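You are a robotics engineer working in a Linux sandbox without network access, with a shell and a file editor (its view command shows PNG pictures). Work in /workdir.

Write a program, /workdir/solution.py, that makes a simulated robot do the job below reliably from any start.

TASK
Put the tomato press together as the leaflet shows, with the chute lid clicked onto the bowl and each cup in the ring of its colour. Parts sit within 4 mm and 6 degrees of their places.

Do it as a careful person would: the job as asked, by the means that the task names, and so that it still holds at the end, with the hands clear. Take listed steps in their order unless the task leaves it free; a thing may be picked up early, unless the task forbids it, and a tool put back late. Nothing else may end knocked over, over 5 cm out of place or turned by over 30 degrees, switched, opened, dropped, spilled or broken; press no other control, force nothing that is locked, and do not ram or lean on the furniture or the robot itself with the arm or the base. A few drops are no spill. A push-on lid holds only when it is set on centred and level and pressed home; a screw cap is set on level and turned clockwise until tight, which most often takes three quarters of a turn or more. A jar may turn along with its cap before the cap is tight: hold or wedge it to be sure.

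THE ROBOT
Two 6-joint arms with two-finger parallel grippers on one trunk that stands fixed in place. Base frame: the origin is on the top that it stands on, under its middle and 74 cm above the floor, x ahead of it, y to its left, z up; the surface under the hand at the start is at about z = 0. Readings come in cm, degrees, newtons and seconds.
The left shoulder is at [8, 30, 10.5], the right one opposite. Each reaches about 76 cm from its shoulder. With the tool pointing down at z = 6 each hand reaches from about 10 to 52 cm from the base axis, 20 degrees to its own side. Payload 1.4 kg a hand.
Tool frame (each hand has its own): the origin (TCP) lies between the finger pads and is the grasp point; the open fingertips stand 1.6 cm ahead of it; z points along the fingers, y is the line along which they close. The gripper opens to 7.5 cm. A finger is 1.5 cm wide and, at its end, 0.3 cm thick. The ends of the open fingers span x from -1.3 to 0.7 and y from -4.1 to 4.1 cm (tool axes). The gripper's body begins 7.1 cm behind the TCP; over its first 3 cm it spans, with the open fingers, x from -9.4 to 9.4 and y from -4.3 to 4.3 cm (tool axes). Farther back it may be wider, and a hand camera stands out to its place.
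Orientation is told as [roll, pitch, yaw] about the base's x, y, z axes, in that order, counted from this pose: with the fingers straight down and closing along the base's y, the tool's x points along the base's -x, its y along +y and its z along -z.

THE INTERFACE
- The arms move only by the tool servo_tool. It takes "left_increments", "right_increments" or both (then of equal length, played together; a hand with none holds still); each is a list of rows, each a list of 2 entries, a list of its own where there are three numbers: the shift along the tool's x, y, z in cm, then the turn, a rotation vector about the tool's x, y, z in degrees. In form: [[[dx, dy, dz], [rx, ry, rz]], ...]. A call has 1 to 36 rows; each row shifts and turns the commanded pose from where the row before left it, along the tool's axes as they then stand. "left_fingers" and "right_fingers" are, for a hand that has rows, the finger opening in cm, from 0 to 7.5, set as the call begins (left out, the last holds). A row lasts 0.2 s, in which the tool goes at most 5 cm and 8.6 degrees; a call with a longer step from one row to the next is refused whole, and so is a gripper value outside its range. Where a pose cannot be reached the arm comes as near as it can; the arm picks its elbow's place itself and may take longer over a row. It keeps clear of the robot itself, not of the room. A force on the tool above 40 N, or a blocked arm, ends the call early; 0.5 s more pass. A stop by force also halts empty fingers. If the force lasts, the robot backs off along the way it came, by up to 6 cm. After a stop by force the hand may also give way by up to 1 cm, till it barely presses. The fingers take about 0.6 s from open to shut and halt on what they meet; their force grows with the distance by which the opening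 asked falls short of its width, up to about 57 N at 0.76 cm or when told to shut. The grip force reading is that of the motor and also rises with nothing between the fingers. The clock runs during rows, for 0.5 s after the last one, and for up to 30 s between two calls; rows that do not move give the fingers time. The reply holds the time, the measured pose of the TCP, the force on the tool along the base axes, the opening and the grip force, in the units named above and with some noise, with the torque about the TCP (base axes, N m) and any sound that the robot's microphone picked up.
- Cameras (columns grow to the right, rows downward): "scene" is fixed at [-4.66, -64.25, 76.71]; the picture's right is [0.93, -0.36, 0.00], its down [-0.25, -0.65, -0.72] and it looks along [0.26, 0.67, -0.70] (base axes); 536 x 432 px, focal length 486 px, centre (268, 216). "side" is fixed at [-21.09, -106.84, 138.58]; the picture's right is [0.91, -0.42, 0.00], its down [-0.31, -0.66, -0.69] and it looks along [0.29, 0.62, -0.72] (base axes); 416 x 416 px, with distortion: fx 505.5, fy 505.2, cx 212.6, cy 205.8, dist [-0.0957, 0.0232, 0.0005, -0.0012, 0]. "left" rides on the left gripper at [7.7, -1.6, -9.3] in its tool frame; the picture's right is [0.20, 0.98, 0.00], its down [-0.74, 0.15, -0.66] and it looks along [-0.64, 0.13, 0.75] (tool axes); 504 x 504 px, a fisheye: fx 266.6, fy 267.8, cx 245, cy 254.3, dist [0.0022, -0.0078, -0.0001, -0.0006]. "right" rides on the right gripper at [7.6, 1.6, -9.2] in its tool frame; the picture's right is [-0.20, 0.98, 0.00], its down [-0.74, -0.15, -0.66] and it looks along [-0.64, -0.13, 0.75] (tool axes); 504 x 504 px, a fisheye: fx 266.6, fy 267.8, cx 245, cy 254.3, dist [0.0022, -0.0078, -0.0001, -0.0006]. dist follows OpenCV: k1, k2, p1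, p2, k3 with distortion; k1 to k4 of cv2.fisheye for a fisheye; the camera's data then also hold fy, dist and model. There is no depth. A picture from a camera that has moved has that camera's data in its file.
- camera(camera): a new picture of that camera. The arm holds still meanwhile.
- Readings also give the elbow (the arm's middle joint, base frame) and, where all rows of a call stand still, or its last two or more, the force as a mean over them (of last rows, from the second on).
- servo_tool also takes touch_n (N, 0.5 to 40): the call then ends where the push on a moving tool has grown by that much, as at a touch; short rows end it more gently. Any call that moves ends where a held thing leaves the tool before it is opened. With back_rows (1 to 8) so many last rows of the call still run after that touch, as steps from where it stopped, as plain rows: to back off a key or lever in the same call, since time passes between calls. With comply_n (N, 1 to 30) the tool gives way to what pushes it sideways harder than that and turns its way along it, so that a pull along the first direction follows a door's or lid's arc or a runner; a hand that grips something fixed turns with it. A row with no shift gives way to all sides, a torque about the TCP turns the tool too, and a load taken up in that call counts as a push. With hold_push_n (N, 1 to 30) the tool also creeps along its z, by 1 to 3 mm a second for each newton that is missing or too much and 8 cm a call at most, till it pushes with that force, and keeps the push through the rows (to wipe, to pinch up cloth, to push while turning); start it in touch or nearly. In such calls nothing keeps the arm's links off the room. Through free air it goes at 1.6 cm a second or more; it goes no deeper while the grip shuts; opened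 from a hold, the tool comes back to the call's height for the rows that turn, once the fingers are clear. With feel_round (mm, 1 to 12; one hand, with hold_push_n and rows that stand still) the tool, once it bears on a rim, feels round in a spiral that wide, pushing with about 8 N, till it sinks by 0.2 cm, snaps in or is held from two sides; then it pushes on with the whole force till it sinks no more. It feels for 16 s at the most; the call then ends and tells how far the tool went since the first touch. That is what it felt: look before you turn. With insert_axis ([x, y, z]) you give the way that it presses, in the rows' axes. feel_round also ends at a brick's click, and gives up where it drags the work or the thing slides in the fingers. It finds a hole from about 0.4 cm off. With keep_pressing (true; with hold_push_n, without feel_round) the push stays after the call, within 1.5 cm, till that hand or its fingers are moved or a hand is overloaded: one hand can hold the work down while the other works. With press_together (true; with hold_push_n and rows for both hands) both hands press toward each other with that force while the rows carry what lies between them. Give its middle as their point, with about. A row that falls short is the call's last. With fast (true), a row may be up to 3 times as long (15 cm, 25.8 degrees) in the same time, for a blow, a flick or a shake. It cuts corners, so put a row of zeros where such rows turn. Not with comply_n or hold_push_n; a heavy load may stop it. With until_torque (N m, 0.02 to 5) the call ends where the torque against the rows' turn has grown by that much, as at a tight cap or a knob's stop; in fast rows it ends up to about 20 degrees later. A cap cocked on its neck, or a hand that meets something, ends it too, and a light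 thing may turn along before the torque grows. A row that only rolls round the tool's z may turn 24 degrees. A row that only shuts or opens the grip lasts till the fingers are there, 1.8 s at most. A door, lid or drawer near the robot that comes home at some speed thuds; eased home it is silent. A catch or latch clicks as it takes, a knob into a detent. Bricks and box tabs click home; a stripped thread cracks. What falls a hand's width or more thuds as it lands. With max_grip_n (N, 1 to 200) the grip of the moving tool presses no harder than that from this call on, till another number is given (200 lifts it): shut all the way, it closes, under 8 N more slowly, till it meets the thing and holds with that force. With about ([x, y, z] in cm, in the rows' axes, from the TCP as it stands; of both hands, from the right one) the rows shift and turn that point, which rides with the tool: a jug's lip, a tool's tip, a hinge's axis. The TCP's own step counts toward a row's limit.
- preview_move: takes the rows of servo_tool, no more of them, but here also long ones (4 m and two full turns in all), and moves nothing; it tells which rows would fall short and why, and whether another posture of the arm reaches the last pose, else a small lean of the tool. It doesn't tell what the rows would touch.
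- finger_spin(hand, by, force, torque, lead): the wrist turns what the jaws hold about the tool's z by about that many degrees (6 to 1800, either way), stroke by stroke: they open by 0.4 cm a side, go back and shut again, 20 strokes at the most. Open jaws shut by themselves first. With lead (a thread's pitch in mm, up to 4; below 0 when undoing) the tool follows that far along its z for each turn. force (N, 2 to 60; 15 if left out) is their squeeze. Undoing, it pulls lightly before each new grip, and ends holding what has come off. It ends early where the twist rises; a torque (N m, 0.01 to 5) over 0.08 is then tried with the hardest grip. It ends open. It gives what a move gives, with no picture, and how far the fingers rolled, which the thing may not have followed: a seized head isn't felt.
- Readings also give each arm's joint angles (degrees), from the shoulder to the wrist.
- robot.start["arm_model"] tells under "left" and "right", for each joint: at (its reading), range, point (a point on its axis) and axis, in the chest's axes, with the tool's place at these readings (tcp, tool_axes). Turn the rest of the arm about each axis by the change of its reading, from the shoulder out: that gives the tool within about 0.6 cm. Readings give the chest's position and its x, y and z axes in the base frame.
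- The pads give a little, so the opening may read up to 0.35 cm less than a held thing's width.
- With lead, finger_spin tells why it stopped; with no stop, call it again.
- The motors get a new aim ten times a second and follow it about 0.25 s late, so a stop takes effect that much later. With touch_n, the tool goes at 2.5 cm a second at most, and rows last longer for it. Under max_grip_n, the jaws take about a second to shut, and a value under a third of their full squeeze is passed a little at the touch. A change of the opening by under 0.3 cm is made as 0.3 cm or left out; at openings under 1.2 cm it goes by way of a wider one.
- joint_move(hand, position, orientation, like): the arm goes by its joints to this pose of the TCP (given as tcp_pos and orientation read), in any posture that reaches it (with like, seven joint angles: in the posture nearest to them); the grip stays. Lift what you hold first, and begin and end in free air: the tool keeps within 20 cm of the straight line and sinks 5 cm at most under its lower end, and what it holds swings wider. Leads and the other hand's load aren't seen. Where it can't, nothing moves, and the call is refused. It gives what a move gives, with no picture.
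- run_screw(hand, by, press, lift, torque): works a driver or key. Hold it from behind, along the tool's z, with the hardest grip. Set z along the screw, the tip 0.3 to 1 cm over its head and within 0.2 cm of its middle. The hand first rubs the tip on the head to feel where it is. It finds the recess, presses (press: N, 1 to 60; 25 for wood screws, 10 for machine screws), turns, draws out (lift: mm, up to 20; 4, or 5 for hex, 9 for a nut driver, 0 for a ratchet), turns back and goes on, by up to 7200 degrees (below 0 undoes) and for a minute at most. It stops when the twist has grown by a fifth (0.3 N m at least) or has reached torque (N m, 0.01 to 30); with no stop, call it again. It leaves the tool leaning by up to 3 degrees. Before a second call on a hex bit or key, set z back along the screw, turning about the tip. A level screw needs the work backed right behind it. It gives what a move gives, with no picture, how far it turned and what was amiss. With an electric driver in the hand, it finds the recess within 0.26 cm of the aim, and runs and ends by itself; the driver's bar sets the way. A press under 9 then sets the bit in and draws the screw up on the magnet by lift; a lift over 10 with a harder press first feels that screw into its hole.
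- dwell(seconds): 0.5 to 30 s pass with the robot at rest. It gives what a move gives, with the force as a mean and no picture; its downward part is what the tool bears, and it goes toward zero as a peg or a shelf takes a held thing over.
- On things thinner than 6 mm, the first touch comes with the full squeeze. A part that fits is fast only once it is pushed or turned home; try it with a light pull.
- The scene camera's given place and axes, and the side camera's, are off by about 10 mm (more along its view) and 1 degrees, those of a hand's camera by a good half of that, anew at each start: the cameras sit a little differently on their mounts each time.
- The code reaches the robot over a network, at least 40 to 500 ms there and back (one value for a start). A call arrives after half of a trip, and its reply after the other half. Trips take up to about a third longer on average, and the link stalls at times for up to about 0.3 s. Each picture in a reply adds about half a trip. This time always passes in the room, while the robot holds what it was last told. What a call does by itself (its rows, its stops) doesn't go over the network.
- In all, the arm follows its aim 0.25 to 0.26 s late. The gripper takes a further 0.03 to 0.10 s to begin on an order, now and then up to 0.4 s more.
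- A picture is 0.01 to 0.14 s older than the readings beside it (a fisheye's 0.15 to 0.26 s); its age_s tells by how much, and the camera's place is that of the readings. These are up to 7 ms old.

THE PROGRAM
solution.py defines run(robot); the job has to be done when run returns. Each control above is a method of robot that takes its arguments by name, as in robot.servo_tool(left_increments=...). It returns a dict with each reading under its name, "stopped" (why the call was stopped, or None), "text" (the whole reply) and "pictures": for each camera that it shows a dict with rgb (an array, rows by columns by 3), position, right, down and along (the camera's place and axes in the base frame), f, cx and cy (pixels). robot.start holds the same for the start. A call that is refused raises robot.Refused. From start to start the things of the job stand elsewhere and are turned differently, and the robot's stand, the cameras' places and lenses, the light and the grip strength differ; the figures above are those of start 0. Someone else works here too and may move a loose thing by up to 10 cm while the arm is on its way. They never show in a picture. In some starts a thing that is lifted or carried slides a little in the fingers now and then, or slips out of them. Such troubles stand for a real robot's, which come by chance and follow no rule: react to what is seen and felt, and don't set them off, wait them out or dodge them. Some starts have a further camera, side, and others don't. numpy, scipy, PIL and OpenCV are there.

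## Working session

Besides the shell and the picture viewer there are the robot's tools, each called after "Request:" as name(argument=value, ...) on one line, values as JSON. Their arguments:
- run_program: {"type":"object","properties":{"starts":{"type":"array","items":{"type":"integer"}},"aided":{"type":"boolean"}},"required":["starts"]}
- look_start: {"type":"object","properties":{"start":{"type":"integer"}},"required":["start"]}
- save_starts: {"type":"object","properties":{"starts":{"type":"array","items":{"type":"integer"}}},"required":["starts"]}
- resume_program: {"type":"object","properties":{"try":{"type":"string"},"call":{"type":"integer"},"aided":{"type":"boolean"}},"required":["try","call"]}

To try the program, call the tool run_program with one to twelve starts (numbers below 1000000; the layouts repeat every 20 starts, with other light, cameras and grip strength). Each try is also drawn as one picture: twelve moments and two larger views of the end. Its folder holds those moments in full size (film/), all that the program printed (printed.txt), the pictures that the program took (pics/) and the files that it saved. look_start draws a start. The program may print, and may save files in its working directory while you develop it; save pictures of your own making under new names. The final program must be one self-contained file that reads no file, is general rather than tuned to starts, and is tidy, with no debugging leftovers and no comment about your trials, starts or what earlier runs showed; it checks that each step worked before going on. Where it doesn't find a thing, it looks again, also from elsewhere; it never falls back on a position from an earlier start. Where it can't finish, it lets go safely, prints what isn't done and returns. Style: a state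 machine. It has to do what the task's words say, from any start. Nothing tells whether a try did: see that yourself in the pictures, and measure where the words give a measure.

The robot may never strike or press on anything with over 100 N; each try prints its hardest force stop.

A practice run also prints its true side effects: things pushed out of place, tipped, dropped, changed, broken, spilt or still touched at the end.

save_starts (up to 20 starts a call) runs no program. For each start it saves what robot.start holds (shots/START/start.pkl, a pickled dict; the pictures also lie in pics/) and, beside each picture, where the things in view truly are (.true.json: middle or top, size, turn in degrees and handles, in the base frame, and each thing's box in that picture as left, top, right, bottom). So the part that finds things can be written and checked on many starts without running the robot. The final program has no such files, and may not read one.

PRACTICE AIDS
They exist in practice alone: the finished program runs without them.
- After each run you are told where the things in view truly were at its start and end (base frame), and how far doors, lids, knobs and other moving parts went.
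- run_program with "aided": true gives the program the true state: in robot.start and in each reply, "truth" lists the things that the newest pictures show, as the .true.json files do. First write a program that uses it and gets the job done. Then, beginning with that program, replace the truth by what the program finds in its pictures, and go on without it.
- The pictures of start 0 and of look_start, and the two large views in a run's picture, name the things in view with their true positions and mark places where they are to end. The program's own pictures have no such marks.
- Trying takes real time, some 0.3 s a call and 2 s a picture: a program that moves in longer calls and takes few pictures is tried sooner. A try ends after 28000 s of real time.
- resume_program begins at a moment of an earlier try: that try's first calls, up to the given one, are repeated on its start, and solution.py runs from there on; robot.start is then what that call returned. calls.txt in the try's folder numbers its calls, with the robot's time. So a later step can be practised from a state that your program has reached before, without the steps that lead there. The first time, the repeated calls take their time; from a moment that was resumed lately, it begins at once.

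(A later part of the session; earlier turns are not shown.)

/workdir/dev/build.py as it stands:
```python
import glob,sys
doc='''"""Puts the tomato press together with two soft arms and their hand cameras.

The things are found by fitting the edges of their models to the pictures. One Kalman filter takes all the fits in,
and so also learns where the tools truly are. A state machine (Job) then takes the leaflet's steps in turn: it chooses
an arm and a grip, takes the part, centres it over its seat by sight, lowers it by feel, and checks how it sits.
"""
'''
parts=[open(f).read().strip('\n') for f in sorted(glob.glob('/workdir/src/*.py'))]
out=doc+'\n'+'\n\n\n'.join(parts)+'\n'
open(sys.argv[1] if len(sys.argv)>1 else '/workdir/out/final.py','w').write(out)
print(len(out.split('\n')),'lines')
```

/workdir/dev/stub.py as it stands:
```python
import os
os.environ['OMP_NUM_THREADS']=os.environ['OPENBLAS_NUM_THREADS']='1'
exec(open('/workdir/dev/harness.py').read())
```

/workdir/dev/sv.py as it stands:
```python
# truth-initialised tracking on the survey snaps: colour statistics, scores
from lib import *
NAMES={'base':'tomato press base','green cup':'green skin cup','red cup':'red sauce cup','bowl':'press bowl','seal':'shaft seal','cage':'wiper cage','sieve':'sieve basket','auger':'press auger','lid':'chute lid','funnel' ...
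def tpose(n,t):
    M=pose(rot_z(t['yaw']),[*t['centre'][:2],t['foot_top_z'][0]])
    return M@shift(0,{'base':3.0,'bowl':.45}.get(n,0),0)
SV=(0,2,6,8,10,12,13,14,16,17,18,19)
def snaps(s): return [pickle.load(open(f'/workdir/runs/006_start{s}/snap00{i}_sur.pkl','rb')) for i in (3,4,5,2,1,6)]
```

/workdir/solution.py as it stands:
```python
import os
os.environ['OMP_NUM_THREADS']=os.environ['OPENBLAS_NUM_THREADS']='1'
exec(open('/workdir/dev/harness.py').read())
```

```bash
cd /workdir && cat src/a_geom.py src/f_belief.py src/c_vision.py
```

```text
import copy
import dataclasses
import functools
import itertools
import math

import cv2
import numpy as np
from numpy.linalg import inv, norm
from scipy.spatial import ConvexHull
from scipy.spatial.distance import cdist
from scipy.spatial.transform import Rotation

# ---------------------------------------------------------------- geometry (cm, degrees)

UP = np.array([0.0, 0.0, 1.0])
TOOL_DOWN = np.diag([-1.0, 1.0, -1.0])


def unit(v):
    v = np.asarray(v, float)
    return v / (norm(v, axis=-1, keepdims=True) + 1e-12)


def rot(v):
    """Rotation matrix of a rotation vector."""
    return cv2.Rodrigues(np.radians(np.asarray(v, float)))[0]


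def rotvec(R):
    return np.degrees(Rotation.from_matrix(R[:3, :3]).as_rotvec())


def rot_x(a):
    return rot([a, 0, 0])


def rot_y(a):
    return rot([0, a, 0])


def rot_z(a):
    return rot([0, 0, a])


def pose(R=None, p=(0, 0, 0)):
    M = np.eye(4)
    if R is not None:
        M[:3, :3] = R
    M[:3, 3] = p
    return M


def shift(x, y, z):
    return pose(None, (x, y, z))


def apply(M, points):
    return np.asarray(points, float) @ M[:3, :3].T + M[:3, 3]


def wrap(a):
    return (a + 180.0) % 360.0 - 180.0


def heading(v):
    return math.degrees(math.atan2(v[1], v[0]))


def angle_between(a, b):
    return math.degrees(math.acos(np.clip(unit(a) @ unit(b), -1, 1)))


def turn_onto(a, b):
    """The least rotation that takes direction a to direction b."""
    return rot(unit(np.cross(a, b)) * angle_between(a, b))


def tilt_of(M):
    return angle_between(M[:3, 2], UP)


def nudge(M, d):
    """M moved in its own axes by a shift d[:3] and a turn d[3:]."""
    return M @ pose(rot(d[3:]), d[:3])


def gap(A, B):
    """The nudge that takes A to B."""
    D = inv(A) @ B
    return np.r_[D[:3, 3], rotvec(D)]


def blend(A, B, s):
    turn = rotvec(A[:3, :3].T @ B[:3, :3])
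    return pose(A[:3, :3] @ rot(turn * s), (1 - s) * A[:3, 3] + s * B[:3, 3])
# ---------------------------------------------------------------- what is known of the arms and the things

FIT_FLOOR = sigmas(0.03, 0.03, 0.03, 0.15, 0.15, 0.15)
SLACK = sigmas(0.09, 0.09, 0.1, 0.25, 0.3, 0.25)
JOINTS, SAG, ROOT, FLANGE, PLAY, MOUNT = (slice(a, a + 6) for a in range(0, 36, 6))
ARM_SPREAD = np.r_[[1.0, 1.0, 1.2, 2.0, 2.0, 1.5], [1e-4, 0.02, 0.03, 0.08, 0.1, 1e-4], [0.6, 0.6, 0.3, 0.5, 0.5, 0.3],
                   [0.25, 0.25, 0.25, 0.8, 0.8, 0.8], np.sqrt(np.diag(SLACK)), [0.4, 0.4, 0.9, 0.5, 0.5, 0.5]]


class Belief:
    """A Kalman filter over small corrections to its members, each of which takes its own in by correct()."""

    def __init__(self):
        self.cov, self.rows = np.zeros((0, 0)), {}

    def reset(self, member, spread):
        """From now on the member is known within this covariance, whatever is known of the others."""
        if member not in self.rows:
            self.rows[member] = len(self.cov) + np.arange(len(spread))
            self.cov = np.pad(self.cov, (0, len(spread)))
        self.fade(self.rows[member], 0.0, spread)

    def fade(self, rows, kept, added):
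        self.cov[rows] *= kept
        self.cov[:, rows] *= kept
        self.cov[np.ix_(rows, rows)] += added

    def turn(self, thing, angle, doubt):
        """Turns a thing about its axis; its turn is then known within doubt."""
        rows, J = self.rows[thing], np.kron(np.eye(2), rot_z(-angle))
        thing.pose = thing.pose @ pose(rot_z(angle))
        self.cov[rows] = J @ self.cov[rows]
        self.cov[:, rows] = self.cov[:, rows] @ J.T
        self.fade(rows[5:], 0.0, doubt ** 2)

    def matrix(self, terms):
        H = np.zeros((6, len(self.cov)))
        for member, part in terms:
            H[:, self.rows[member]] += part
        return H

    def spread(self, terms):
        """The covariance of a sum of the members' corrections, each times its matrix."""
        H = self.matrix(terms)
        return H @ self.cov @ H.T + 1e-6 * np.eye(6)

    def learn(self, terms, expected, fit, floor=FIT_FLOOR):
        """Takes in a fit of a pose that was expected elsewhere, and whose nudge the terms make up."""
        H = self.matrix(terms)
        shared = self.cov @ H.T
        gain = shared @ inv(np.eye(6) + fit.info @ (H @ shared + floor))
        correction = gain @ (fit.info @ gap(expected, fit.pose) + fit.pull)
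        self.cov -= gain @ fit.info @ shared.T
        self.cov = (self.cov + self.cov.T) / 2
        for member, rows in self.rows.items():
            member.correct(correction[rows])


class ArmModel:
    """Where a tool and its camera truly are at given readings of the joints."""

    def __init__(self, name, belief):
        self.name, self.side, self.belief = name, SIDES[name], belief
        self.errors = np.zeros(len(ARM_SPREAD))
        belief.reset(self, sigmas(*ARM_SPREAD))
        s = self.side
        along = unit([-0.643, 0.1335 * s, 0.7542])
        right = unit(np.cross([-0.7385, 0.153 * s, -0.6565], along))
        self.drawn_mount = pose(np.array([right, np.cross(along, right), along]).T, (7.72, -1.58 * s, -9.3))
        self.root = shift(6, 30 * s, 0)
        self.q, self.width, self.seen_at = np.zeros(6), 7.5, np.zeros(6)

    def correct(self, change):
        self.errors += change

    def true_tool(self, q):
        e = self.errors
        tool = forward(self.side, q + e[JOINTS] + e[SAG] * weight_pull(self.side, q))
        return nudge(nudge(self.root, e[ROOT]) @ inv(self.root) @ tool, e[FLANGE] + e[PLAY])

    def posture_for(self, tool):
        """The readings at which the tool truly has this pose."""
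        q = inverse(self.side, tool)
        for _ in range(3):
            q = inverse(self.side, forward(self.side, q) @ inv(self.true_tool(q)) @ tool)
        return q

    @property
    def world(self):
        return self.true_tool(self.q)

    @property
    def mount(self):
        return nudge(self.drawn_mount, self.errors[MOUNT])

    @property
    def camera(self):
        return self.world @ self.mount

    def terms(self, M):
        """How the errors of the model move a pose M that rides with the tool."""
        J, pull, tool = jacobian(self.side, self.q), weight_pull(self.side, self.q), self.world
        moves = np.c_[J, J * pull, carried(self.root, tool), np.eye(6), np.eye(6), np.zeros((6, 6))]
        return [(self, carried(tool, M) @ moves)]

    def mount_terms(self, M):
        """How the error of the camera's mount moves what is seen at pose M in its axes."""
        return [(self, np.c_[np.zeros((6, 30)), -carried(np.eye(4), M)])]

    def loosen(self):
        """Forgets as much of the joints' play as they may have changed it by since the last picture."""
        kept = 0.85 * math.exp(-norm(self.q - self.seen_at) / 40)
        self.errors[PLAY] *= kept
        self.belief.fade(self.belief.rows[self][PLAY], kept, (1 - kept ** 2) * SLACK)
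        self.seen_at = self.q


class Thing:
    """A thing of the job. Its pose is told in the axes of its holder: the table (None), the base or an arm.

    order is the number of turns about its axis that leave it looking the same, or 0 if it is round."""

    def __init__(self, name, solids, colour, order=0):
        self.name, self.shape, self.solids, self.colour, self.order = name, solids, solids, colour, order
        self.pose, self.holder, self.forms = None, None, [solids]
        self.points, self.normals = skin_of(solids, 1.2)
        self.radius = np.hypot(*self.points[:, :2].T).max()
        self.height = self.points[:, 2].max()
        self.foot = np.abs(self.points[:, :2]).max(0).min()
        self.body = [s for s in solids if isinstance(s, Lathe) and not s.frame[:3, 3].any()]
        self.features = [s for s in solids if s not in self.body and self.radius < 12]
        self.turn_proof = 0
        self.stands_at = 0.3 if self.radius < 12 else 0
        self.floor = FIT_FLOOR * (100 if self.height < 2 < 12 < self.radius else 1)

    def correct(self, change):
        if self.pose is not None:
            self.pose = nudge(self.pose, change)

    def squash(self, direction, share):
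        """A soft ring may now show narrower by that share along a direction in its axes, and longer across it."""
        turn, squashed = pose(rot_z(heading(direction))), [copy.copy(solid) for solid in self.shape]
        for solid in squashed:
            solid.frame = turn @ np.diag([1 - share, 1 + 0.9 * share, 1, 1]) @ turn.T @ solid.frame
        self.forms = [squashed, self.shape]

    @property
    def world(self):
        return self.pose if self.holder is None else self.holder.world @ self.pose

    def terms(self, M):
        """How the errors of this thing and of its holder move a pose M that rides with it."""
        return [(self, carried(self.world, M))] + ([] if self.holder is None else self.holder.terms(M))
# ---------------------------------------------------------------- pictures and model fitting

BINS = 8
BLURS = (4.0, 2.0, 1.0)
EDGE_FLOOR = 0.012
PIXEL_NOISE = 1.0
GRIPPER_PATCH = np.s_[430:480, 200:290]


class View:
    """A picture of a hand's camera with its fisheye lens, its tints and its edge maps."""

    def __init__(self, picture):
        self.lens = picture
        self.rgb = np.ascontiguousarray(picture["rgb"])
        self.size = np.array(self.rgb.shape[1::-1])
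        self.usable = np.zeros(self.rgb.shape[:2], np.uint8)
        self.usable[3:-3, 3:-3] = 1
        y, x = np.indices(self.usable.shape)
        self.usable[np.hypot(x - picture["cx"], y - picture["cy"]) > 274] = 0
        self.smooth = cv2.GaussianBlur(self.rgb.astype(np.float32), (0, 0), 0.8)
        logs = np.log(self.smooth + 25)
        r, g, b = cv2.split(logs)
        features = cv2.merge([(r + g + b) / 3, (r - g) * 0.9, ((r + g) / 2 - b) * 0.9])
        self.gx = cv2.Scharr(features, cv2.CV_32F, 1, 0) / 32
        self.gy = cv2.Scharr(features, cv2.CV_32F, 0, 1) / 32
        self.maps = None
        r, g, b = cv2.split(np.log(self.smooth + 8))
        self.tints = cv2.merge([(r + g + b) / 3, r - g, (r + g) / 2 - b])
        self.tints[..., 1:] -= np.median(self.tints[GRIPPER_PATCH], (0, 1))[1:]

    def likeness(self, colour):
        """For each pixel, how well (0 to 1) it goes with a colour: the mean and the spread of three tints."""
        off = (((self.tints - np.float32(colour[0])) / np.float32(colour[1])) ** 2).sum(2)
        return self.usable / (1 + (off / 5) ** 2)

    def project(self, points):
        """Pixels of points given in the camera's axes."""
        lens = self.lens
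        x, y, z = np.moveaxis(points, -1, 0)
        r = np.sqrt(x * x + y * y) + 1e-9
        t = np.arctan2(r, z)
        k, t2 = [float(v) for v in lens["dist"]], np.minimum(t * t, 2.0)
        s = t * (1 + t2 * (k[0] + t2 * (k[1] + t2 * (k[2] + t2 * k[3])))) / r
        return np.stack([lens["cx"] + lens["f"] * x * s, lens["cy"] + lens["fy"] * y * s], -1) - 0.5

    def index(self, pixels):
        p = np.clip(np.rint(pixels), 0, self.size - 1).astype(int)
        return p[..., 1], p[..., 0]

    def edge_maps(self):
        """For each blur and each direction, how much of an edge lies across it at each pixel."""
        if self.maps is None:
            xx, xy, yy = (self.gx ** 2).sum(2), (self.gx * self.gy).sum(2), (self.gy ** 2).sum(2)
            self.maps = np.zeros((len(BLURS), BINS) + xx.shape, np.float32)
            for k in range(BINS):
                c, s = math.cos(np.pi * k / BINS), math.sin(np.pi * k / BINS)
                across = np.maximum(c * c * xx + 2 * c * s * xy + s * s * yy, 0)
                e = np.maximum(across - 3 * (xx + yy - across), 0)
                e = e / (e + (1.5 * EDGE_FLOOR) ** 2) * self.usable
                wide = cv2.GaussianBlur(e, (0, 0), 7)
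                for level, blur in enumerate(BLURS):
                    self.maps[level, k] = cv2.GaussianBlur(e, (0, 0), blur) - 0.6 * wide
        return self.maps

    def edges_across(self, pixels, normals, width):
        """Offsets and strengths (0 to 1) of the edges that lie across each normal."""
        k = np.arange(-width - 1, width + 1.1, 0.5)
        side = normals[:, ::-1] * [-1, 1]
        gx = gy = 0
        for t in (-1.5, 0, 1.5):
            at = ((pixels + t * side)[:, None] + k[:, None] * normals[:, None]).astype(np.float32)
            gx, gy = (s + cv2.remap(g, at, None, cv2.INTER_CUBIC) / 3 for s, g in ((gx, self.gx), (gy, self.gy)))
        nx, ny = normals[:, 0, None, None], normals[:, 1, None, None]
        across, along = ((gx * nx + gy * ny) ** 2).sum(2), ((gy * nx - gx * ny) ** 2).sum(2)
        e = np.sqrt(across)
        left, mid, right = e[:, :-2], e[:, 1:-1], e[:, 2:]
        peak = (mid > left) & (mid >= right)
        offsets = k[1:-1] + np.where(peak, 0.25 * (left - right) / np.minimum(left - 2 * mid + right, -1e-9), 0)
        power = np.maximum(across - 3 * along, 0)[:, 1:-1]
        strength = peak * power / (power + EDGE_FLOOR ** 2)
        top = np.argsort(-strength, axis=1)[:, :4]
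        return np.take_along_axis(offsets, top, 1), np.take_along_axis(strength, top, 1)

    def agreement(self, pixels, normals, sigma):
        """How much of an edge (0 to 1) lies within about sigma of each pixel."""
        offsets, strength = self.edges_across(pixels, normals, 2 * sigma + 1)
        return (strength * np.exp(-0.5 * (offsets / sigma) ** 2)).max(1)


class Outline:
    """The edges that a view should show of some solids; all poses are in the camera's axes."""

    def __init__(self, view, solids, M, blockers=(), most=600):
        eye = inv(M)[:3, 3]
        p, t, n, there, outline = all_edges(solids, eye)
        self.ids = np.flatnonzero(there)
        self.whole = len(self.ids)
        seen = apply(M, p[self.ids])
        self.ids = self.ids[(view.usable[view.index(view.project(seen))] > 0) & (seen[:, 2] > 1)]
        self.ids = self.ids[::len(self.ids) // (3 * most) + 1]
        lifted = apply(M, p[self.ids] + 0.04 * n[self.ids])
        free = first_hit(solids, M, np.zeros(3), lifted) > 1
        for others, at in blockers:
            free[free] = first_hit(others, at, np.zeros(3), lifted[free]) > 0.985
        self.ids = self.ids[free]
        if len(self.ids) > most:
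            self.ids = self.ids[np.linspace(0, len(self.ids) - 1, most).astype(int)]
        self.points, self.tangents, self.outline = p[self.ids], t[self.ids], outline[self.ids]
        seen = apply(M, self.points)
        self.pixels = view.project(seen)
        along = view.project(seen + 0.01 * self.tangents @ M[:3, :3].T) - self.pixels
        self.normals = unit(along)[:, ::-1] * [-1, 1]
        self.weight = np.clip(norm(along, axis=1) * 100 * EDGE_STEP / 5, 0.1, 1)
        self.weight *= np.where(self.outline, 1.0, 0.6)
        self.jacobian = np.stack([view.project(apply(nudge(M, d), self.points)) - self.pixels
                                  for d in np.eye(6) * 0.01], -1) * 100


class Fit:
    """A pose in the camera's axes, what the edges tell of it, and how well they agree with it."""

    def __init__(self, M, info=None, score=0.0, count=0.0, merit=-1e9):
        self.pose, self.score, self.count, self.merit = M, score, count, merit
        self.info = np.zeros((6, 6)) if info is None else info
        self.pull = np.zeros(6)


def bin_of(normals):
    return np.rint(np.arctan2(normals[..., 1], normals[..., 0]) / np.pi * BINS).astype(int) % BINS


def match(offsets, strength, expected, sigma):
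    """Soft choice among edge candidates: the offset taken and the belief in it."""
    w = strength * np.exp(-0.5 * ((offsets - expected[:, None]) / sigma) ** 2)
    total = w.sum(1) + 1e-9
    return (w * offsets).sum(1) / total, total / (total + 0.15)


def refine(view, solids, prior, spread, start, blockers=(), widths=(2.5, 1.5, 1.0)):
    """Draws the edges of the solids onto those of the picture, from pose start.

    The prior pose holds within the covariance spread (of a nudge)."""
    M, stiffness, fit = start, inv(spread), Fit(start)
    for sigma in widths:
        o = Outline(view, solids, M, blockers)
        if len(o.ids) < 12:
            return Fit(M)
        offsets, strength = view.edges_across(o.pixels, o.normals, 2 * sigma + 1)
        J = np.einsum("ni,nij->nj", o.normals, o.jacobian)
        off, x = gap(prior, M), np.zeros(6)
        for s in sigma * np.array([1, 1, 0.85, 0.7, 0.7]):
            target, belief = match(offsets, strength, J @ x, s)
            w = belief * o.weight / PIXEL_NOISE ** 2
            info = J.T @ (J * w[:, None])
            x = np.linalg.solve(info + stiffness, J.T @ (w * target) - stiffness @ off)
        M = nudge(M, x)
        agree = (strength * np.exp(-0.5 * ((offsets - (J @ x)[:, None]) / 1.0) ** 2)).max(1)
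        count = o.weight.sum()
        score = agree @ o.weight / count
        fit = Fit(M, info, score, count, (score - 0.25) * count * 0.4 - 0.5 * (off + x) @ stiffness @ (off + x))
        fit.pull = J.T @ (w * (target - J @ x))
    return fit


def locate(view, solids, prior, spread, blockers=(), tries=3, swarm=1500, turns=()):
    """Searches the poses round the prior for those whose edges fit the picture, and refines the best.

    That one is also tried at these turns about its axis."""
    o = Outline(view, solids, prior, blockers, most=260)
    if len(o.ids) < 12:
        return Fit(prior)
    rng, root, maps = np.random.default_rng(0), np.linalg.cholesky(spread), view.edge_maps()
    J = (o.jacobian @ root).astype(np.float32)
    bins = bin_of(o.normals)
    across = np.einsum("ni,nij->nj", o.normals, J)
    sense = across.T @ across / len(across)
    x = np.r_[np.zeros((1, 6)), rng.normal(size=(2 * swarm, 6)) * 1.2]
    for level, pixels in ((0, 3.0), (0, 2.0), (1, 1.2), (1, 0.8), (2, 0.5), (2, 0.0)):
        row, column = view.index(o.pixels + (x.astype(np.float32) @ J.reshape(-1, 6).T).reshape(len(x), -1, 2))
        value = maps[level][bins, row, column] @ o.weight * BLURS[level] ** 0.5 * 0.5 - 0.5 * (x * x).sum(1)
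        order, kept = np.argsort(-value)[:400], []
        while len(order) and len(kept) < (16 if pixels else tries):
            kept.append(x[order[0]])
            d = x[order] - kept[-1]
            order = order[((d @ sense) * d).sum(1) > max(pixels, 1.5) ** 2]
        x = np.array(kept)
        if pixels:
            step = np.linalg.cholesky(inv(sense * 4 / pixels ** 2 + np.eye(6) * 4))
            x = np.r_[x, x[rng.integers(len(x), size=swarm // 2)] + rng.normal(size=(swarm // 2, 6)) @ step.T]
    fits = [refine(view, solids, prior, spread, nudge(prior, root @ v), blockers) for v in x]
    best = max(fits, key=lambda f: f.merit)
    fits = [refine(view, solids, prior, spread, best.pose @ spin(2, turn), blockers) for turn in turns]
    return max([best, *fits], key=lambda f: f.merit)


def carried(A, B):
    """How a nudge of A shows as a nudge of B."""
    D = inv(A) @ B
    J = np.kron(np.eye(2), D[:3, :3].T)
    J[:3, 3:] = D[:3, :3].T @ np.cross(np.eye(3), D[:3, 3]).T * np.pi / 180
    return J


def sigmas(*values):
    return np.diag(np.square(values)).astype(float)
```

```bash
cd /workdir && python dev/build.py /workdir/solution.py && cat dev/harness.py && cat dev/lg.sh
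```

```text
1998 lines
# dev harness: logs, overlays, state dumps, resume
import sys; sys.path.insert(0,'/workdir/dev')
for _f in ('/workdir/dev/lib.py',): exec(open(_f).read())
from sv import NAMES,tpose
import builtins,traceback
cv2.setNumThreads(1)
CFG=json.load(open('/workdir/dev/cfg.json'))
TM={}; LOG=open('log.txt','w'); TILES=[]; ST={'calls':0,'looks':0,'state':'','truth':{},'reply':None}
def log(*a): builtins.print(*a,file=LOG,flush=True)
def print(*a,**k):
    builtins.print(*a,**k)
    if not k: log('!!',*a)
def f2(v): return ' '.join(f'{x:.2f}' for x in np.ravel(v))
class Proxy:
    def __init__(s,r): s._r=r; s.start=r.start; s.Refused=r.Refused
    def __getattr__(s,k):
        f=getattr(s._r,k)
        def g(**kw):
            ST['calls']+=1; t0=time.time(); r=f(**kw); TM[k]=TM.get(k,0)+time.time()-t0; TM['n'+k]=TM.get('n'+k,0)+1; TM['rows']=TM.get('rows',0)+sum(len(v) for a,v in kw.items() if 'incre' in a)
            if k!='camera': ST['reply']=r
            if r.get('truth'):
                T=r['truth']; T=T['things'] if isinstance(T,dict) else T
                ST['truth']={**{n:t for n,t in ST['truth'].items() if 'base' in n},**{t['name']:t for t in T}}
            odd=[l for l in r['text'].split('\n') if l and not l.startswith(('left_','right_','t:','chest','head','left joints allow','right joints allow','truth','taken'))]
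            if odd and k!='camera': log('    ##',k,{a:b for a,b in kw.items() if 'incre' not in a and a not in('like','position','orientation')},' | '.join(odd)[:400])
            return r
        return g
def wrapm(cls,name,after):
    f=getattr(cls,name)
    def g(s,*a,**k):
        r=f(s,*a,**k); after(s,r,*a,**k); return r
    g.__name__=name; setattr(cls,name,g)
def after_follow(s,r,postures,free=True,push=0,**k):
    e=(forward(s.side,s.q)-forward(s.side,postures[-1]))[:3,3]; R=ST['reply']
    log(f'    move#{ST["calls"]} {s.name[0]} n{len(postures)} err {f2(e)} dq {np.abs(s.q-postures[-1]).max():.1f} F {R[s.name+"_force"]} w {s.width}'+('' if free else f' push {push}'))
    builtins.print(json.dumps(dict(c=ST['calls'],arm=s.name,free=free,push=push,n=len(postures),causes=ST.pop('causes',None),short=(postures[-1]-s.q).tolist(),lag=(inverse(s.side,s.aim)-s.q).tolist(),est=s.lag.tolist(),q=s.q.tolist(),held=ST.get('held'),at=list(s.weight_at),F=R[s.name+'_force'],T=R[s.name+'_ft_torque'])),file=LAGS,flush=True)
wrapm(Arm,'follow',after_follow)
wrapm(Arm,'learn_lag',lambda s,r,causes,*a: ST.update(causes=causes.tolist())); LAGS=open('lags.jsonl','w')
wrapm(Scene,'put',lambda s,r,t,h,*a: ST.update(held=t.name if isinstance(h,Arm) else None if ST.get('held')==t.name else ST.get('held')))
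wrapm(Arm,'set_fingers',lambda s,r,*a,**k: log(f'    fingers {a[0]:.2f} -> {s.width} {ST["reply"][s.name+"_grasp_force"]}'))
_accept=Scene.accept; FITS=[]
def accept(s,arm,view,thing,f,floor):
    M=inv(arm.camera)@thing.world; r=_accept(s,arm,view,thing,f,floor)
    if r is not None: FITS.append((thing,r,f,gap(M,f.pose),s.blockers(arm,thing)))
    return r
Scene.accept=accept
wrapm(Scene,'find',lambda s,r,arm,view,thing,*a: ST['state']!='survey' and log('    find',thing.name,r,f2(thing.world[:3,3]) if r else ''))
def after_look(j,r,watched=None,*a,**k):
    ST['looks']+=1; arm=j.arm
    log(f'  look{ST["looks"]}#{ST["calls"]} {arm.name[0]}',r,'; '.join(f"{t.name} {f.score:.2f}/{f.count:.0f} d{np.linalg.norm(g[:3]):.2f} a{np.linalg.norm(g[3:5]):.1f}"+('' if ok else ' MISS') for t,ok,f,g,b in FITS))
    if j.todo and j.plan and j.part.pose is not None:
        O=j.off_seat(j.step); off=f'off seat {f2(O[:3,3])} tilt {tilt_of(O):.1f} yaw {heading(O[:,0]):.1f}'
        if j.holding: log('     inhand',f2(gap(inv(j.plan.grip),j.part.pose)),'|',off)
        elif j.part.holder is not None: log('     '+off)
        T=ST['truth']; n=NAMES[j.part.name]
        if n in T and NAMES['base'] in T:
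            t=T[n]; B=tpose('base',T[NAMES['base']]); E=inv(j.scene.base.world)@j.part.world; log('     truth',f2(apply(inv(B),t['centre'])),t['foot_top_z'],'tilt',t['tilt'],'yaw',round(wrap(t['yaw']-T[NAMES['base']]['yaw']),1),'| est',f2(apply(E,[0,-.45*(j.part.name=='bowl'),t['size'][2]/2])),f'yaw {heading(E[:,0]):.0f}')
    im=np.ascontiguousarray(cv2.resize((255*(j.view.rgb[:,:,::-1]/255.)**.75).astype(np.uint8),None,fx=2,fy=2,interpolation=cv2.INTER_CUBIC))
    for t,ok,f,g,b in FITS:
        for u in Outline(j.view,t.solids,f.pose,b,300).pixels: cv2.circle(im,tuple(np.rint((2*u+.5)*8).astype(int)),8,((255,0,255) if t is watched else (0,255,255)) if ok else (0,0,255),-1,cv2.LINE_AA,3)
    cv2.putText(im,f'{ST["looks"]} {j.step.part if j.todo else ""} {ST["state"]}',(5,25),0,.8,(0,255,255),2)
    cv2.imwrite(f'look{ST["looks"]:03d}.jpg',im,[1,85]); FITS.clear()
wrapm(Job,'look',after_look)
def dump(j):
    b=j.scene.belief; nm=lambda h:None if h is None else h.name
    return dict(cov=b.cov,rows={m.name:r for m,r in b.rows.items()},calls=ST['calls'],looks=ST['looks'],red=j.scene.red_side,
        steps={k:[(s.part,s.seat,s.period) if s.aside else s.part for s in getattr(j,k)] for k in('todo','done')},
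        arms={n:{k:v for k,v in vars(a).items() if k not in('robot','belief')} for n,a in j.arms.items()},arm=j.arm.name,
        things={n:(t.pose,nm(t.holder),t.turn_proof,[s.frame for s in t.forms[0]]) for n,t in j.scene.things.items()},
        job={k:v for k,v in vars(j).items() if k not in('robot','scene','arms','arm','view','plan','todo','done','undone')},view=j.view and j.view.lens,
        plan=j.plan and {**vars(j.plan),'arm':j.plan.arm.name,'hold':vars(j.plan.hold)},state=ST['state'])
def load(j,d):
    b=j.scene.belief; M={**j.arms,**j.scene.things,None:None}
    b.cov=d['cov']; b.rows={M[n]:r for n,r in d['rows'].items()}; ST['calls']=d['calls']; ST['looks']=d['looks']; j.scene.red_side=d['red']
    for n,a in d['arms'].items(): vars(j.arms[n]).update(a)
    for n,(p,h,tp,fr) in d['things'].items():
        t=M[n]; t.pose,t.holder,t.turn_proof=p,M[h],tp
        if n=='seal': t.solids=[copy.copy(t.shape[0])]; t.solids[0].frame=fr[0]; t.forms=[t.solids,t.shape]
    S={s.part:s for s in leaflet_steps(math.copysign(1,d['red']))}
    for k,v in d['steps'].items(): setattr(j,k,[S[s] if isinstance(s,str) else S[s[0]].set_aside(j.scene.base,j.scene.base.world@s[1],s[2]) for s in v])
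    vars(j).update(d['job']); j.arm=M[d['arm']]
    if d['view'] is not None: j.view=View({**d['view'],'rgb':cv2.imdecode(d['view']['rgb'],1) if d['view']['rgb'].ndim<3 else d['view']['rgb']})
    if d['plan']: j.plan=Plan(**{**d['plan'],'arm':M[d['plan']['arm']],'hold':Hold(**d['plan']['hold'])})
_src=open('/workdir/src/j_job.py').read(); import re
STATES=sorted(set(re.findall(r'def (\w+)\(self\):',_src[_src.index('# The states'):])))
def wraps(n):
    f=getattr(Job,n)
    def g(j):
        ST['state']=n; d=dump(j)
        if d['view'] is not None: d['view']={**d['view'],'rgb':cv2.imencode('.jpg',j.view.rgb,[1,97 if n in('seek','lost') else 30])[1]}
        pickle.dump(d,open(f'state{ST["calls"]:03d}_{n}.pkl','wb'))
        log(f'{n} #{ST["calls"]}',(j.step.part+' aside'*j.step.aside) if j.todo else '',f'{time.time()-T0:.0f}s')
        if n=='choose' and j.todo and j.step.part==CFG.get('until'): return None
        r=f(j)
        if n=='begin': FITS.clear(); log('  missing',[t.name for t in j.scene.things.values() if t.pose is None],'red',round(j.scene.red_side))
        if n in('choose','reach','carry') and j.plan: p=j.plan; log(f'  plan {p.arm.name} tilt {tilt_of(p.grip@pose(TOOL_DOWN)):.0f} drop {p.drop} cost {p.cost:.1f}')
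        return r
    g.__name__=n; setattr(Job,n,g)
for _n in STATES: wraps(_n)
T0=time.time()
if CFG.get('extra'): exec(open(CFG['extra']).read())
def run(robot):
    global T0; T0=time.time()
    r=Proxy(robot)
    try:
        if CFG.get('resume'):
            d=pickle.load(open(CFG['resume'],'rb')); r.start=start(0); j=Job(r); load(j,d); j.run(getattr(j,d['state']))
        else:
            j=Job(r); j.run(j.rise)
    except Exception: log('!! CRASH',traceback.format_exc()); raise
    log('end',f'{time.time()-T0:.0f}s',{k:round(v) for k,v in TM.items()},'cpu',round(time.process_time()))
#!/bin/bash
# lg.sh RUN [from-regex] [lines]
f=/workdir/runs/$1/log.txt
if [ -n "$2" ]; then sed -n "/$2/,\$p" $f; else cat $f; fi | sed -E 's/(look[^;]*;[^;]*;[^;]*);.*/\1/' | cut -c1-170 | head -${3:-80}
```

Request:
run_program(starts=[20,21,22])

```text
start 20: the program ran to its end; ended at 670 s after 285 calls; force stops 0; side effects: none; picture: runs/016_start20/film.png
truly, at the start (base frame, cm): tomato press base middle [33.2, 8.8, 7.5], turned -86.0 degrees; green skin cup middle [21.4, -11.8, 3.9], turned 87.0 degrees; red sauce cup middle [24.9, -22.2, 3.9], turned -86.0 degrees; press bowl middle [37.2, 46.3, 3.5], turned -86.0 degrees; shaft seal middle [23.4, 28.2, 1.0], turned -86.0 degrees; wiper cage middle [38.1, 30.5, 3.6], turned 17.0 degrees; sieve basket middle [19.8, 45.9, 4.2], turned -115.0 degrees; press auger middle [22.9, -34.3, 4.1], turned -12.0 degrees; feed funnel middle [40.6, -29.0, 2.2], turned -86.0 degrees; tomato pusher middle [20.9, 35.2, 4.4], turned 107.0 degrees; chute lid middle [36.8, -15.9, 4.7], turned 91.0 degrees; white drying tray middle [33.3, -21.7, 0.6], turned -86.0 degrees; green drying tray middle [31.5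, 38.7, 0.6], turned -86.0 degrees; press leaflet middle [60.4, 10.5, 13.3], turned -86.0 degrees
truly, at the end (base frame, cm): tomato press base middle [33.2, 8.8, 7.5], turned -86.0 degrees; green skin cup middle [26.4, 14.1, 4.0], turned 115.0 degrees; red sauce cup middle [27.2, 2.7, 4.0], turned -97.0 degrees; press bowl middle [35.8, 8.9, 13.1], turned -86.0 degrees; shaft seal middle [36.2, 8.9, 11.1], turned -31.0 degrees; wiper cage middle [36.3, 8.8, 13.7], turned -27.0 degrees; sieve basket middle [36.1, 9.0, 14.3], turned 111.0 degrees; press auger middle [36.2, 9.0, 15.6], turned 154.0 degrees; feed funnel middle [36.3, 8.9, 24.5], turned -76.0 degrees; tomato pusher middle [36.2, 8.9, 23.7], turned 65.0 degrees; chute lid middle [36.3, 8.9, 19.7], turned 104.0 degrees; white drying tray middle [33.3, -21.7, 0.6], turned -86.0 degrees; green drying tray middle [31.5, 38.7, 0.6], turned -86.0 degrees
seal: as it is held, it can't be set on its seat
seal: it slid in the fingers
seal: no grip takes it from where it is to its seat
seal: it slid in the fingers
The press is put together.

start 21: the program ran to its end; ended at 497 s after 245 calls; force stops 0; side effects: none; picture: runs/016_start21/film.png
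truly, at the start (base frame, cm): tomato press base middle [33.2, 8.8, 7.5], turned -86.0 degrees; green skin cup middle [29.0, -13.0, 3.9], turned -136.0 degrees; red sauce cup middle [27.8, -24.3, 3.9], turned -86.0 degrees; press bowl middle [35.0, 46.7, 3.5], turned -83.0 degrees; shaft seal middle [25.7, 26.6, 1.0], turned -17.0 degrees; wiper cage middle [36.2, 29.5, 3.6], turned -164.0 degrees; sieve basket middle [20.0, 46.5, 4.2], turned -83.0 degrees; press auger middle [18.1, -31.3, 3.7], turned 160.0 degrees; feed funnel middle [47.3, -34.6, 2.2], turned -105.0 degrees; tomato pusher middle [21.2, 36.2, 4.4], turned -83.0 degrees; chute lid middle [42.6, -15.8, 4.7], turned -86.0 degrees; white drying tray middle [36.4, -23.7, 0.6], turned -86.0 degrees; green drying tray middle [29.8, 38.8, 0.6], turned -83.0 degrees; press leaflet middle [60.1, 9.8, 13.3], turned -90.0 degrees
truly, at the end (base frame, cm): tomato press base middle [33.2, 8.8, 7.5], turned -86.0 degrees; green skin cup middle [26.4, 14.2, 4.0], turned -120.0 degrees; red sauce cup middle [27.3, 2.7, 4.0], turned -69.0 degrees; press bowl middle [35.8, 9.0, 13.1], turned -87.0 degrees; shaft seal middle [36.2, 9.0, 11.1], turned -75.0 degrees; wiper cage middle [36.2, 8.9, 13.7], turned -146.0 degrees; sieve basket middle [36.3, 9.1, 14.3], turned 135.0 degrees; press auger middle [18.1, -31.3, 3.7], turned 160.0 degrees; feed funnel middle [47.3, -34.6, 2.2], turned -105.0 degrees; tomato pusher middle [21.3, 36.2, 4.4], turned -83.0 degrees; chute lid middle [42.6, -15.8, 4.7], turned -86.0 degrees; green drying tray middle [29.8, 38.8, 0.6], turned -83.0 degrees; white drying tray middle [36.4, -23.7, 0.6], turned -86.0 degrees
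auger: no grip takes it from where it is to its seat
auger: the arm was stopped: out of reach
auger: the arm was stopped: out of reach
auger: the arm was stopped: out of reach
auger: the arm was stopped: out of reach
auger: the arm was stopped: out of reach
auger: the arm was stopped: out of reach
auger: the arm was stopped: out of reach
auger: the arm was stopped: out of reach
auger: the arm was stopped: out of reach
auger: the arm was stopped: out of reach
auger: the arm was stopped: out of reach
auger: the arm was stopped: out of reach
auger: the arm was stopped: out of reach
Not put in place: auger, lid, funnel, pusher.

start 22: the program ran to its end; ended at 498 s after 222 calls; force stops 0; side effects: none; picture: runs/016_start22/film.png
truly, at the start (base frame, cm): tomato press base middle [33.2, -1.2, 7.5], turned -86.0 degrees; green skin cup middle [27.8, -20.4, 3.9], turned 24.0 degrees; red sauce cup middle [25.0, -31.8, 3.9], turned -92.0 degrees; press bowl middle [37.6, 35.9, 3.5], turned -86.0 degrees; shaft seal middle [28.7, 18.8, 1.0], turned 92.0 degrees; wiper cage middle [39.4, 20.4, 3.6], turned -86.0 degrees; sieve basket middle [21.1, 39.3, 4.2], turned -156.0 degrees; press auger middle [27.6, -42.5, 4.1], turned 72.0 degrees; feed funnel middle [42.5, -44.1, 2.2], turned 13.0 degrees; tomato pusher middle [19.9, 18.9, 4.4], turned -151.0 degrees; chute lid middle [40.6, -25.0, 4.7], turned -92.0 degrees; white drying tray middle [33.5, -32.1, 0.6], turned -92.0 degrees; green drying tray middle [31.9, 28.3, 0.6], turned -86.0 degrees; press leaflet middle [60.1, -0.1, 13.3], turned -90.0 degrees
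truly, at the end (base frame, cm): tomato press base middle [33.2, -1.2, 7.5], turned -86.0 degrees; green skin cup middle [26.6, 4.3, 4.0], turned 79.0 degrees; red sauce cup middle [27.2, -7.3, 4.0], turned -86.0 degrees; press bowl middle [35.8, -1.0, 13.1], turned -87.0 degrees; shaft seal middle [36.2, -1.0, 11.1], turned 21.0 degrees; wiper cage middle [36.3, -0.9, 13.7], turned -86.0 degrees; sieve basket middle [36.1, -0.9, 14.3], turned 55.0 degrees; press auger middle [36.3, -1.0, 15.6], turned -146.0 degrees; feed funnel middle [36.2, -1.0, 24.5], turned 116.0 degrees; tomato pusher middle [36.2, -1.1, 23.7], turned 175.0 degrees; chute lid middle [36.3, -1.0, 19.7], turned -67.0 degrees; green drying tray middle [31.9, 28.3, 0.6], turned -86.0 degrees; white drying tray middle [33.5, -32.1, 0.6], turned -92.0 degrees
The press is put together.
```

```bash
cd /workdir && cp solution.py out/fallback1.py && cp dev/stub.py solution.py && ls runs/016_start21 && tail -45 runs/016_start21/calls.txt | cut -c1-260; grep -n -B6 -A6 "out of reach" runs/015_start25/log.txt | cut -c1-330 | head -60
```

```text
calls.txt
film
film.png
pics
printed.txt
solution.py
201 437.7 s servo_tool
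202 437.8 s camera
203 439.9 s servo_tool
204 441.2 s servo_tool
205 442.8 s servo_tool
206 442.9 s camera
207 445.0 s servo_tool
208 445.1 s camera
209 448.2 s servo_tool
210 448.3 s camera
211 450.3 s servo_tool
212 451.5 s servo_tool
213 453.1 s servo_tool
214 453.2 s camera
215 455.6 s servo_tool
216 455.7 s camera
217 458.4 s servo_tool
218 458.5 s camera
219 460.6 s servo_tool
220 461.8 s servo_tool
221 463.4 s servo_tool
222 463.5 s camera
223 465.9 s servo_tool
224 465.9 s camera
225 468.5 s servo_tool
226 468.6 s camera
227 470.9 s servo_tool
228 472.1 s servo_tool
229 473.8 s servo_tool
230 473.9 s camera
231 476.5 s servo_tool
232 476.6 s camera
233 479.8 s servo_tool
234 479.9 s camera
235 482.3 s servo_tool
236 483.7 s servo_tool
237 485.4 s servo_tool
238 485.4 s camera
239 487.8 s servo_tool
240 487.9 s camera
241 490.5 s servo_tool
242 490.6 s camera
243 492.9 s servo_tool
244 494.2 s servo_tool
245 496.8 s servo_tool
305-     truth 36.90 -21.52 3.70 [0.0, 7.4] tilt 0 yaw -154.0 | est 36.81 -21.52 3.62 yaw -154
306-  plan left tilt 30 drop 0.0 cost 5.7
307-grasp #153 auger 804s
308-    move#154 l n2 err 0.06 -0.07 0.02 dq 1.3 F [2.4, -11.9, 3.3] w 3.52
309-  look44#155 l True auger 0.67/159 d1.05 a0.3
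310-     truth 36.90 -21.52 3.70 [0.0, 7.4] tilt 0 yaw -154.0 | est 37.66 -21.31 3.78 yaw -152
311:    ## servo_tool {} left hand out of reach, approached as far as the arm can: row 2 (row 2: the arm would meet the other arm; short by 0.3 cm and 1.0 degrees)
312:!! auger: the arm was stopped: out of reach
313-recover #156 auger 813s
314-    move#157 l n4 err -0.04 0.15 -0.47 dq 3.2 F [-0.9, 12.0, -3.6] w 3.52 push 0
315-    find auger True 15.95 -24.09 0.02
316-  look45#158 l None auger 0.44/156 d0.52 a0.4 MISS; auger 0.65/164 d0.47 a0.3
317-     truth 36.90 -21.52 3.70 [0.0, 7.4] tilt 0 yaw -154.0 | est 37.07 -21.48 3.67 yaw 25
318-choose #158 auger 819s
--
327-  look47#163 l True auger 0.60/163 d0.76 a0.4
328-     truth 36.90 -21.52 3.70 [0.0, 7.4] tilt 0 yaw -154.0 | est 37.80 -21.00 3.83 yaw 27
329-    move#164 l n10 err -0.00 -0.16 0.25 dq 0.8 F [0.2, 7.5, -1.4] w 3.52
330-    move#165 l n2 err 0.04 0.37 -0.60 dq 1.0 F [0.6, -0.8, 0.2] w 3.52
331-    move#166 l n3 err 0.10 -0.44 0.91 dq 1.1 F [0.2, 3.6, -1.0] w 3.52
332-    move#167 l n3 err -0.00 0.20 -0.28 dq 0.8 F [0.4, -1.3, 1.8] w 3.52
333:    ## servo_tool {} left hand out of reach, approached as far as the arm can: row 3 (row 3: the arm would meet the other arm; short by 0.5 cm and 0.0 degrees)
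334:!! auger: the arm was stopped: out of reach
335-recover #168 auger 841s
336-    move#169 l n4 err 0.02 -0.23 -0.22 dq 1.6 F [-0.2, 6.1, -2.3] w 3.52 push 0
337-  look48#170 l None auger 0.62/168 d0.72 a0.6
338-     truth 36.90 -21.52 3.70 [0.0, 7.4] tilt 0 yaw -154.0 | est 37.57 -21.02 3.80 yaw 27
339-choose #170 auger 846s
340-  plan left tilt 30 drop 0.0 cost 4.7
```

```bash
cd /workdir && cat src/e_kin.py; cat dev/off.py; cat dev/t13.py
```

```text
# ---------------------------------------------------------------- arm kinematics, for arrays of postures

SIDES = {"left": 1, "right": -1}
LOW = np.array([-110.0, -33, 26, -85, 12, -116])
HIGH = np.array([125.0, 100, 142, 86, 168, 116])
JOINT_AXES = (2, 1, 1, 1, 0, 2)
JOINT_ZEROS = np.array([0, 0, 90, 90, 90, 0])
UPPER_ARM, FOREARM, WRIST = 26.4, (24.5, 0, 6), 7.4
WRIST_TO_TOOL = pose(TOOL_DOWN, (-4.4, 0, -16.63))
HAND_MIDDLE = (-4.4, 0, -11)


def spin(axis, degrees):
    """Poses that turn about the x, y or z axis by these angles."""
    a = np.radians(degrees)
    M = np.broadcast_to(np.eye(4), np.shape(a) + (4, 4)).copy()
    i, j = (axis + 1) % 3, (axis + 2) % 3
    M[..., i, i] = M[..., j, j] = np.cos(a)
    M[..., j, i], M[..., i, j] = np.sin(a), -np.sin(a)
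    return M


def joint_signs(side):
    return np.array([-side, 1, 1, 1, side, side])


def link_frames(side, q):
    """The frame after each of the six joints, and last that of the tool."""
    links = ((6, 30 * side, 10.5), (2, 0, 0), (0, 0, UPPER_ARM), FOREARM, (0, 0, -WRIST), (0, 0, 0))
    angles, M, frames = (np.asarray(q, float) - JOINT_ZEROS) * joint_signs(side), np.eye(4), []
    for k, link in enumerate(links):
        M = M @ shift(*link) @ spin(JOINT_AXES[k], angles[..., k])
        frames.append(M)
    return frames + [M @ WRIST_TO_TOOL]


def forward(side, q):
    return link_frames(side, q)[-1]


def inverse(side, M):
    """Joint angles for these tool poses; the elbow is stretched out where they lie too far."""
    M = M @ inv(WRIST_TO_TOOL)
    x, y, z = np.moveaxis(M[..., :3, 3] - [6, 30 * side, 10.5], -1, 0)
    swing = np.arctan2(y, x)
    R = spin(2, -np.degrees(swing)) @ M
    pitch, roll = np.arctan2(R[..., 0, 2], R[..., 2, 2]), np.arctan2(R[..., 1, 0], R[..., 1, 1])
    lean = np.arcsin(np.clip(-R[..., 1, 2], -1, 1))
    r, z = np.hypot(x, y) - 2 + WRIST * np.sin(pitch), z + WRIST * np.cos(pitch)
    length, crook = math.hypot(FOREARM[0], FOREARM[2]), math.atan2(FOREARM[2], FOREARM[0])
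    bend = np.arccos(np.clip((r * r + z * z - UPPER_ARM ** 2 - length ** 2) / (2 * UPPER_ARM * length), -1, 1))
    shoulder = np.arctan2(r, z) - np.arctan2(length * np.sin(bend), UPPER_ARM + length * np.cos(bend))
    elbow = bend + crook - np.pi / 2
    angles = np.stack([swing, shoulder, elbow, pitch - shoulder - elbow, lean, roll], -1)
    return np.degrees(angles) * joint_signs(side) + JOINT_ZEROS


def leeway(q):
    """Degrees to the nearest joint limit."""
    return np.minimum(q - LOW, HIGH - q).min(-1)


def jacobian(side, q):
    """The tool's nudge for a degree of each joint."""
    *frames, tool = link_frames(side, q)
    return np.array([carried(F, tool)[:, 3 + k] for F, k in zip(frames, JOINT_AXES)]).T * joint_signs(side)


def weight_pull(side, q, point=HAND_MIDDLE):
    """The lever by which a weight at this point of the tool turns each joint."""
    *frames, tool = link_frames(side, q)
    weight_at = (tool @ np.r_[point, 1])[..., :3]
    return np.stack([(np.cross(weight_at - F[..., :3, 3], -UP) * F[..., :3, k]).sum(-1)
                     for F, k in zip(frames, JOINT_AXES)], -1) * joint_signs(side)


def gripper_balls(side, width):
    """Balls (x, y, z, radius) in tool axes that stand for the fingers, the gripper's body and its camera."""
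    levels = np.array([[(x, width / 2 + y, z) for x in (xs[0], np.mean(xs), xs[1]) for y in ys] for xs, ys, z in FINGER])
    finger = np.concatenate([np.linspace(levels[0], levels[1], 4)[:-1], np.linspace(levels[1], levels[2], 4),
                             [levels[2] + [0, 0.2, -1.5]]]).reshape(-1, 3)
    fingers = np.c_[np.r_[finger, finger * [1, -1, 1]], np.zeros(2 * len(finger))]
    body = [(x, y, -8.2, 1.7) for x in (-7.7, -4.4, -1.2) for y in (-3, 0, 3)]
    motor = [(-4.4, 0, z, 3.5) for z in (-11.5, -15)]
    camera = [(7.7, -1.6 * side, -9.6, 2.3), (5, -side, -11, 1.6), (2, -side / 2, -12, 1.6)]
    return np.r_[fingers, body, motor, camera]


LINK_BALLS = {1: [(0, 0, z, 4.2) for z in (0, 7, 14, 21, 26.4)],
              2: [(x, 0, 6, 4.2) for x in (5, 11.5, 18, 24.5)],
              4: [(0, 0, 0, 4.4), (0, 0, 4, 4.4)]}


def placed(M, balls):
    """The balls for each of the poses M."""
    balls = np.asarray(balls, float)
    centres = balls[:, :3] @ M[..., :3, :3].swapaxes(-1, -2) + M[..., None, :3, 3]
    return np.concatenate([centres, np.broadcast_to(balls[:, 3:], centres.shape[:-1] + (1,))], -1)
# offline: load a dumped state
import os,sys; os.makedirs('/tmp/off',exist_ok=True); _cwd=os.getcwd(); os.chdir('/tmp/off')
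exec(open('/workdir/dev/harness.py').read()); os.chdir(_cwd)
class Fake:
    def __init__(s): s.start=start(0)
def job(run,name):
    d=pickle.load(open(sorted(glob.glob(f"/workdir/runs/{run}*/state{name}*"),key=len)[0],'rb')); j=Job(Fake()); load(j,d); return j
def pic(run,n):
    f=glob.glob(f'/workdir/runs/{run}*/pics/{n:03d}_*.png')[0]; d=json.load(open(f[:-4]+'.json')); d['rgb']=cv2.imread(f)[:,:,::-1]; return d
def shot(run,call):
    d=min(glob.glob(f"/workdir/runs/{run}*"),key=len); cams=[int(l.split()[0]) for l in open(d+'/calls.txt') if 'camera' in l]
    fs=[f for f in sorted(glob.glob(d+'/pics/*.png')) if not os.path.basename(f).startswith('000')]
    f=fs[len(fs)-len(cams)+cams.index(call)]; p=json.load(open(f[:-4]+'.json')); p['rgb']=cv2.imread(f)[:,:,::-1]; return p
def relook(j,run,call):
    p=shot(run,call); a=j.arm; a.q=inverse(a.side,camera_pose(p)@inv(a.drawn_mount)); a.loosen(); j.view=View(p); return j.view
# offline planning on true layouts
from sv import *
class Fake:
    def __init__(s,n): s.start=start(n)
def setup(s):
    j=Job(Fake(s)); j.todo=leaflet_steps(1); j.lookouts=None; tr=truth(s); S=j.scene
    for n,t in S.things.items():
        if NAMES[n] in tr: S.put(t,None,tpose(n,tr[NAMES[n]]),STANDING)
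    for a in j.arms.values(): a.q=j.parked(a)
    return j
if __name__=='__main__':
  for s in map(int,sys.argv[1:]):
    j=setup(s); S=j.scene; line=[]; T0=time.time()
    while j.todo:
        st=j.step; t=j.part; seat=seat_of(S,st)
        if t.pose is None: line.append(st.part+' unseen'); S.put(t,None,seat,STANDING); j.todo.pop(0); continue
        p=j.cheapest(st)
        if p is None:
            t0=time.time(); r=j.relay(); line.append(f'{st.part} RELAY {r.__name__} {time.time()-t0:.0f}s')
            if r.__name__!='choose': S.put(t,None,seat,STANDING); j.todo.pop(0)
            continue
        a=p.arm; q0=a.q; hv=hover_height(S,st)
        def route(q,w):
            R=j.room(a); r=R.route(q,w,2)
            return str(len(r)) if r else 'm' if R.route(q,w,1) else 'X'
        r1=route(a.posture_for(p.before(t,STAND_OFF)),p.hold.width+p.hold.gape)
        W=t.world; a.q=a.posture_for(W@p.grip); S.put(t,a,W,STANDING); a.q=a.posture_for(raised(W,2)@p.grip)
        seat=seat@pose(rot_z(p.turn)); hq=a.posture_for(raised(seat,hv)@p.grip)
        r2=route(hq,p.hold.width); a.q=hq
        S.put(t,None,seat,STANDING); r3=route(q0,p.hold.width+.8); a.q=q0; j.todo.pop(0)
        line.append(f"{st.part[:5]} {a.name[0]}{tilt_of(p.grip@pose(TOOL_DOWN)):.0f} d{p.drop} c{p.cost:.1f} r{r1}{r2}{r3}")
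    print(s,'|'.join(line),round(time.time()-T0),flush=True)
```

```bash
cd /workdir && ls shots | sort -n | tr '\n' ' '; python - <<'E'
import cv2,glob,numpy as np
ims=[]
for s in range(20):
    f=glob.glob(f'shots/{s}/pics/*scene.png')
    im=cv2.imread(f[0]); im=cv2.resize(im,(402,324)); cv2.putText(im,str(s),(5,20),0,.7,(0,255,255),2); ims.append(im)
cv2.imwrite('out/a.png',np.vstack([np.hstack(ims[i:i+5]) for i in range(0,20,5)]))
E
```

```text
0 1 2 3 4 5 6 7 8 9 10 11 12 13 14 15 16 17 18 19 
```

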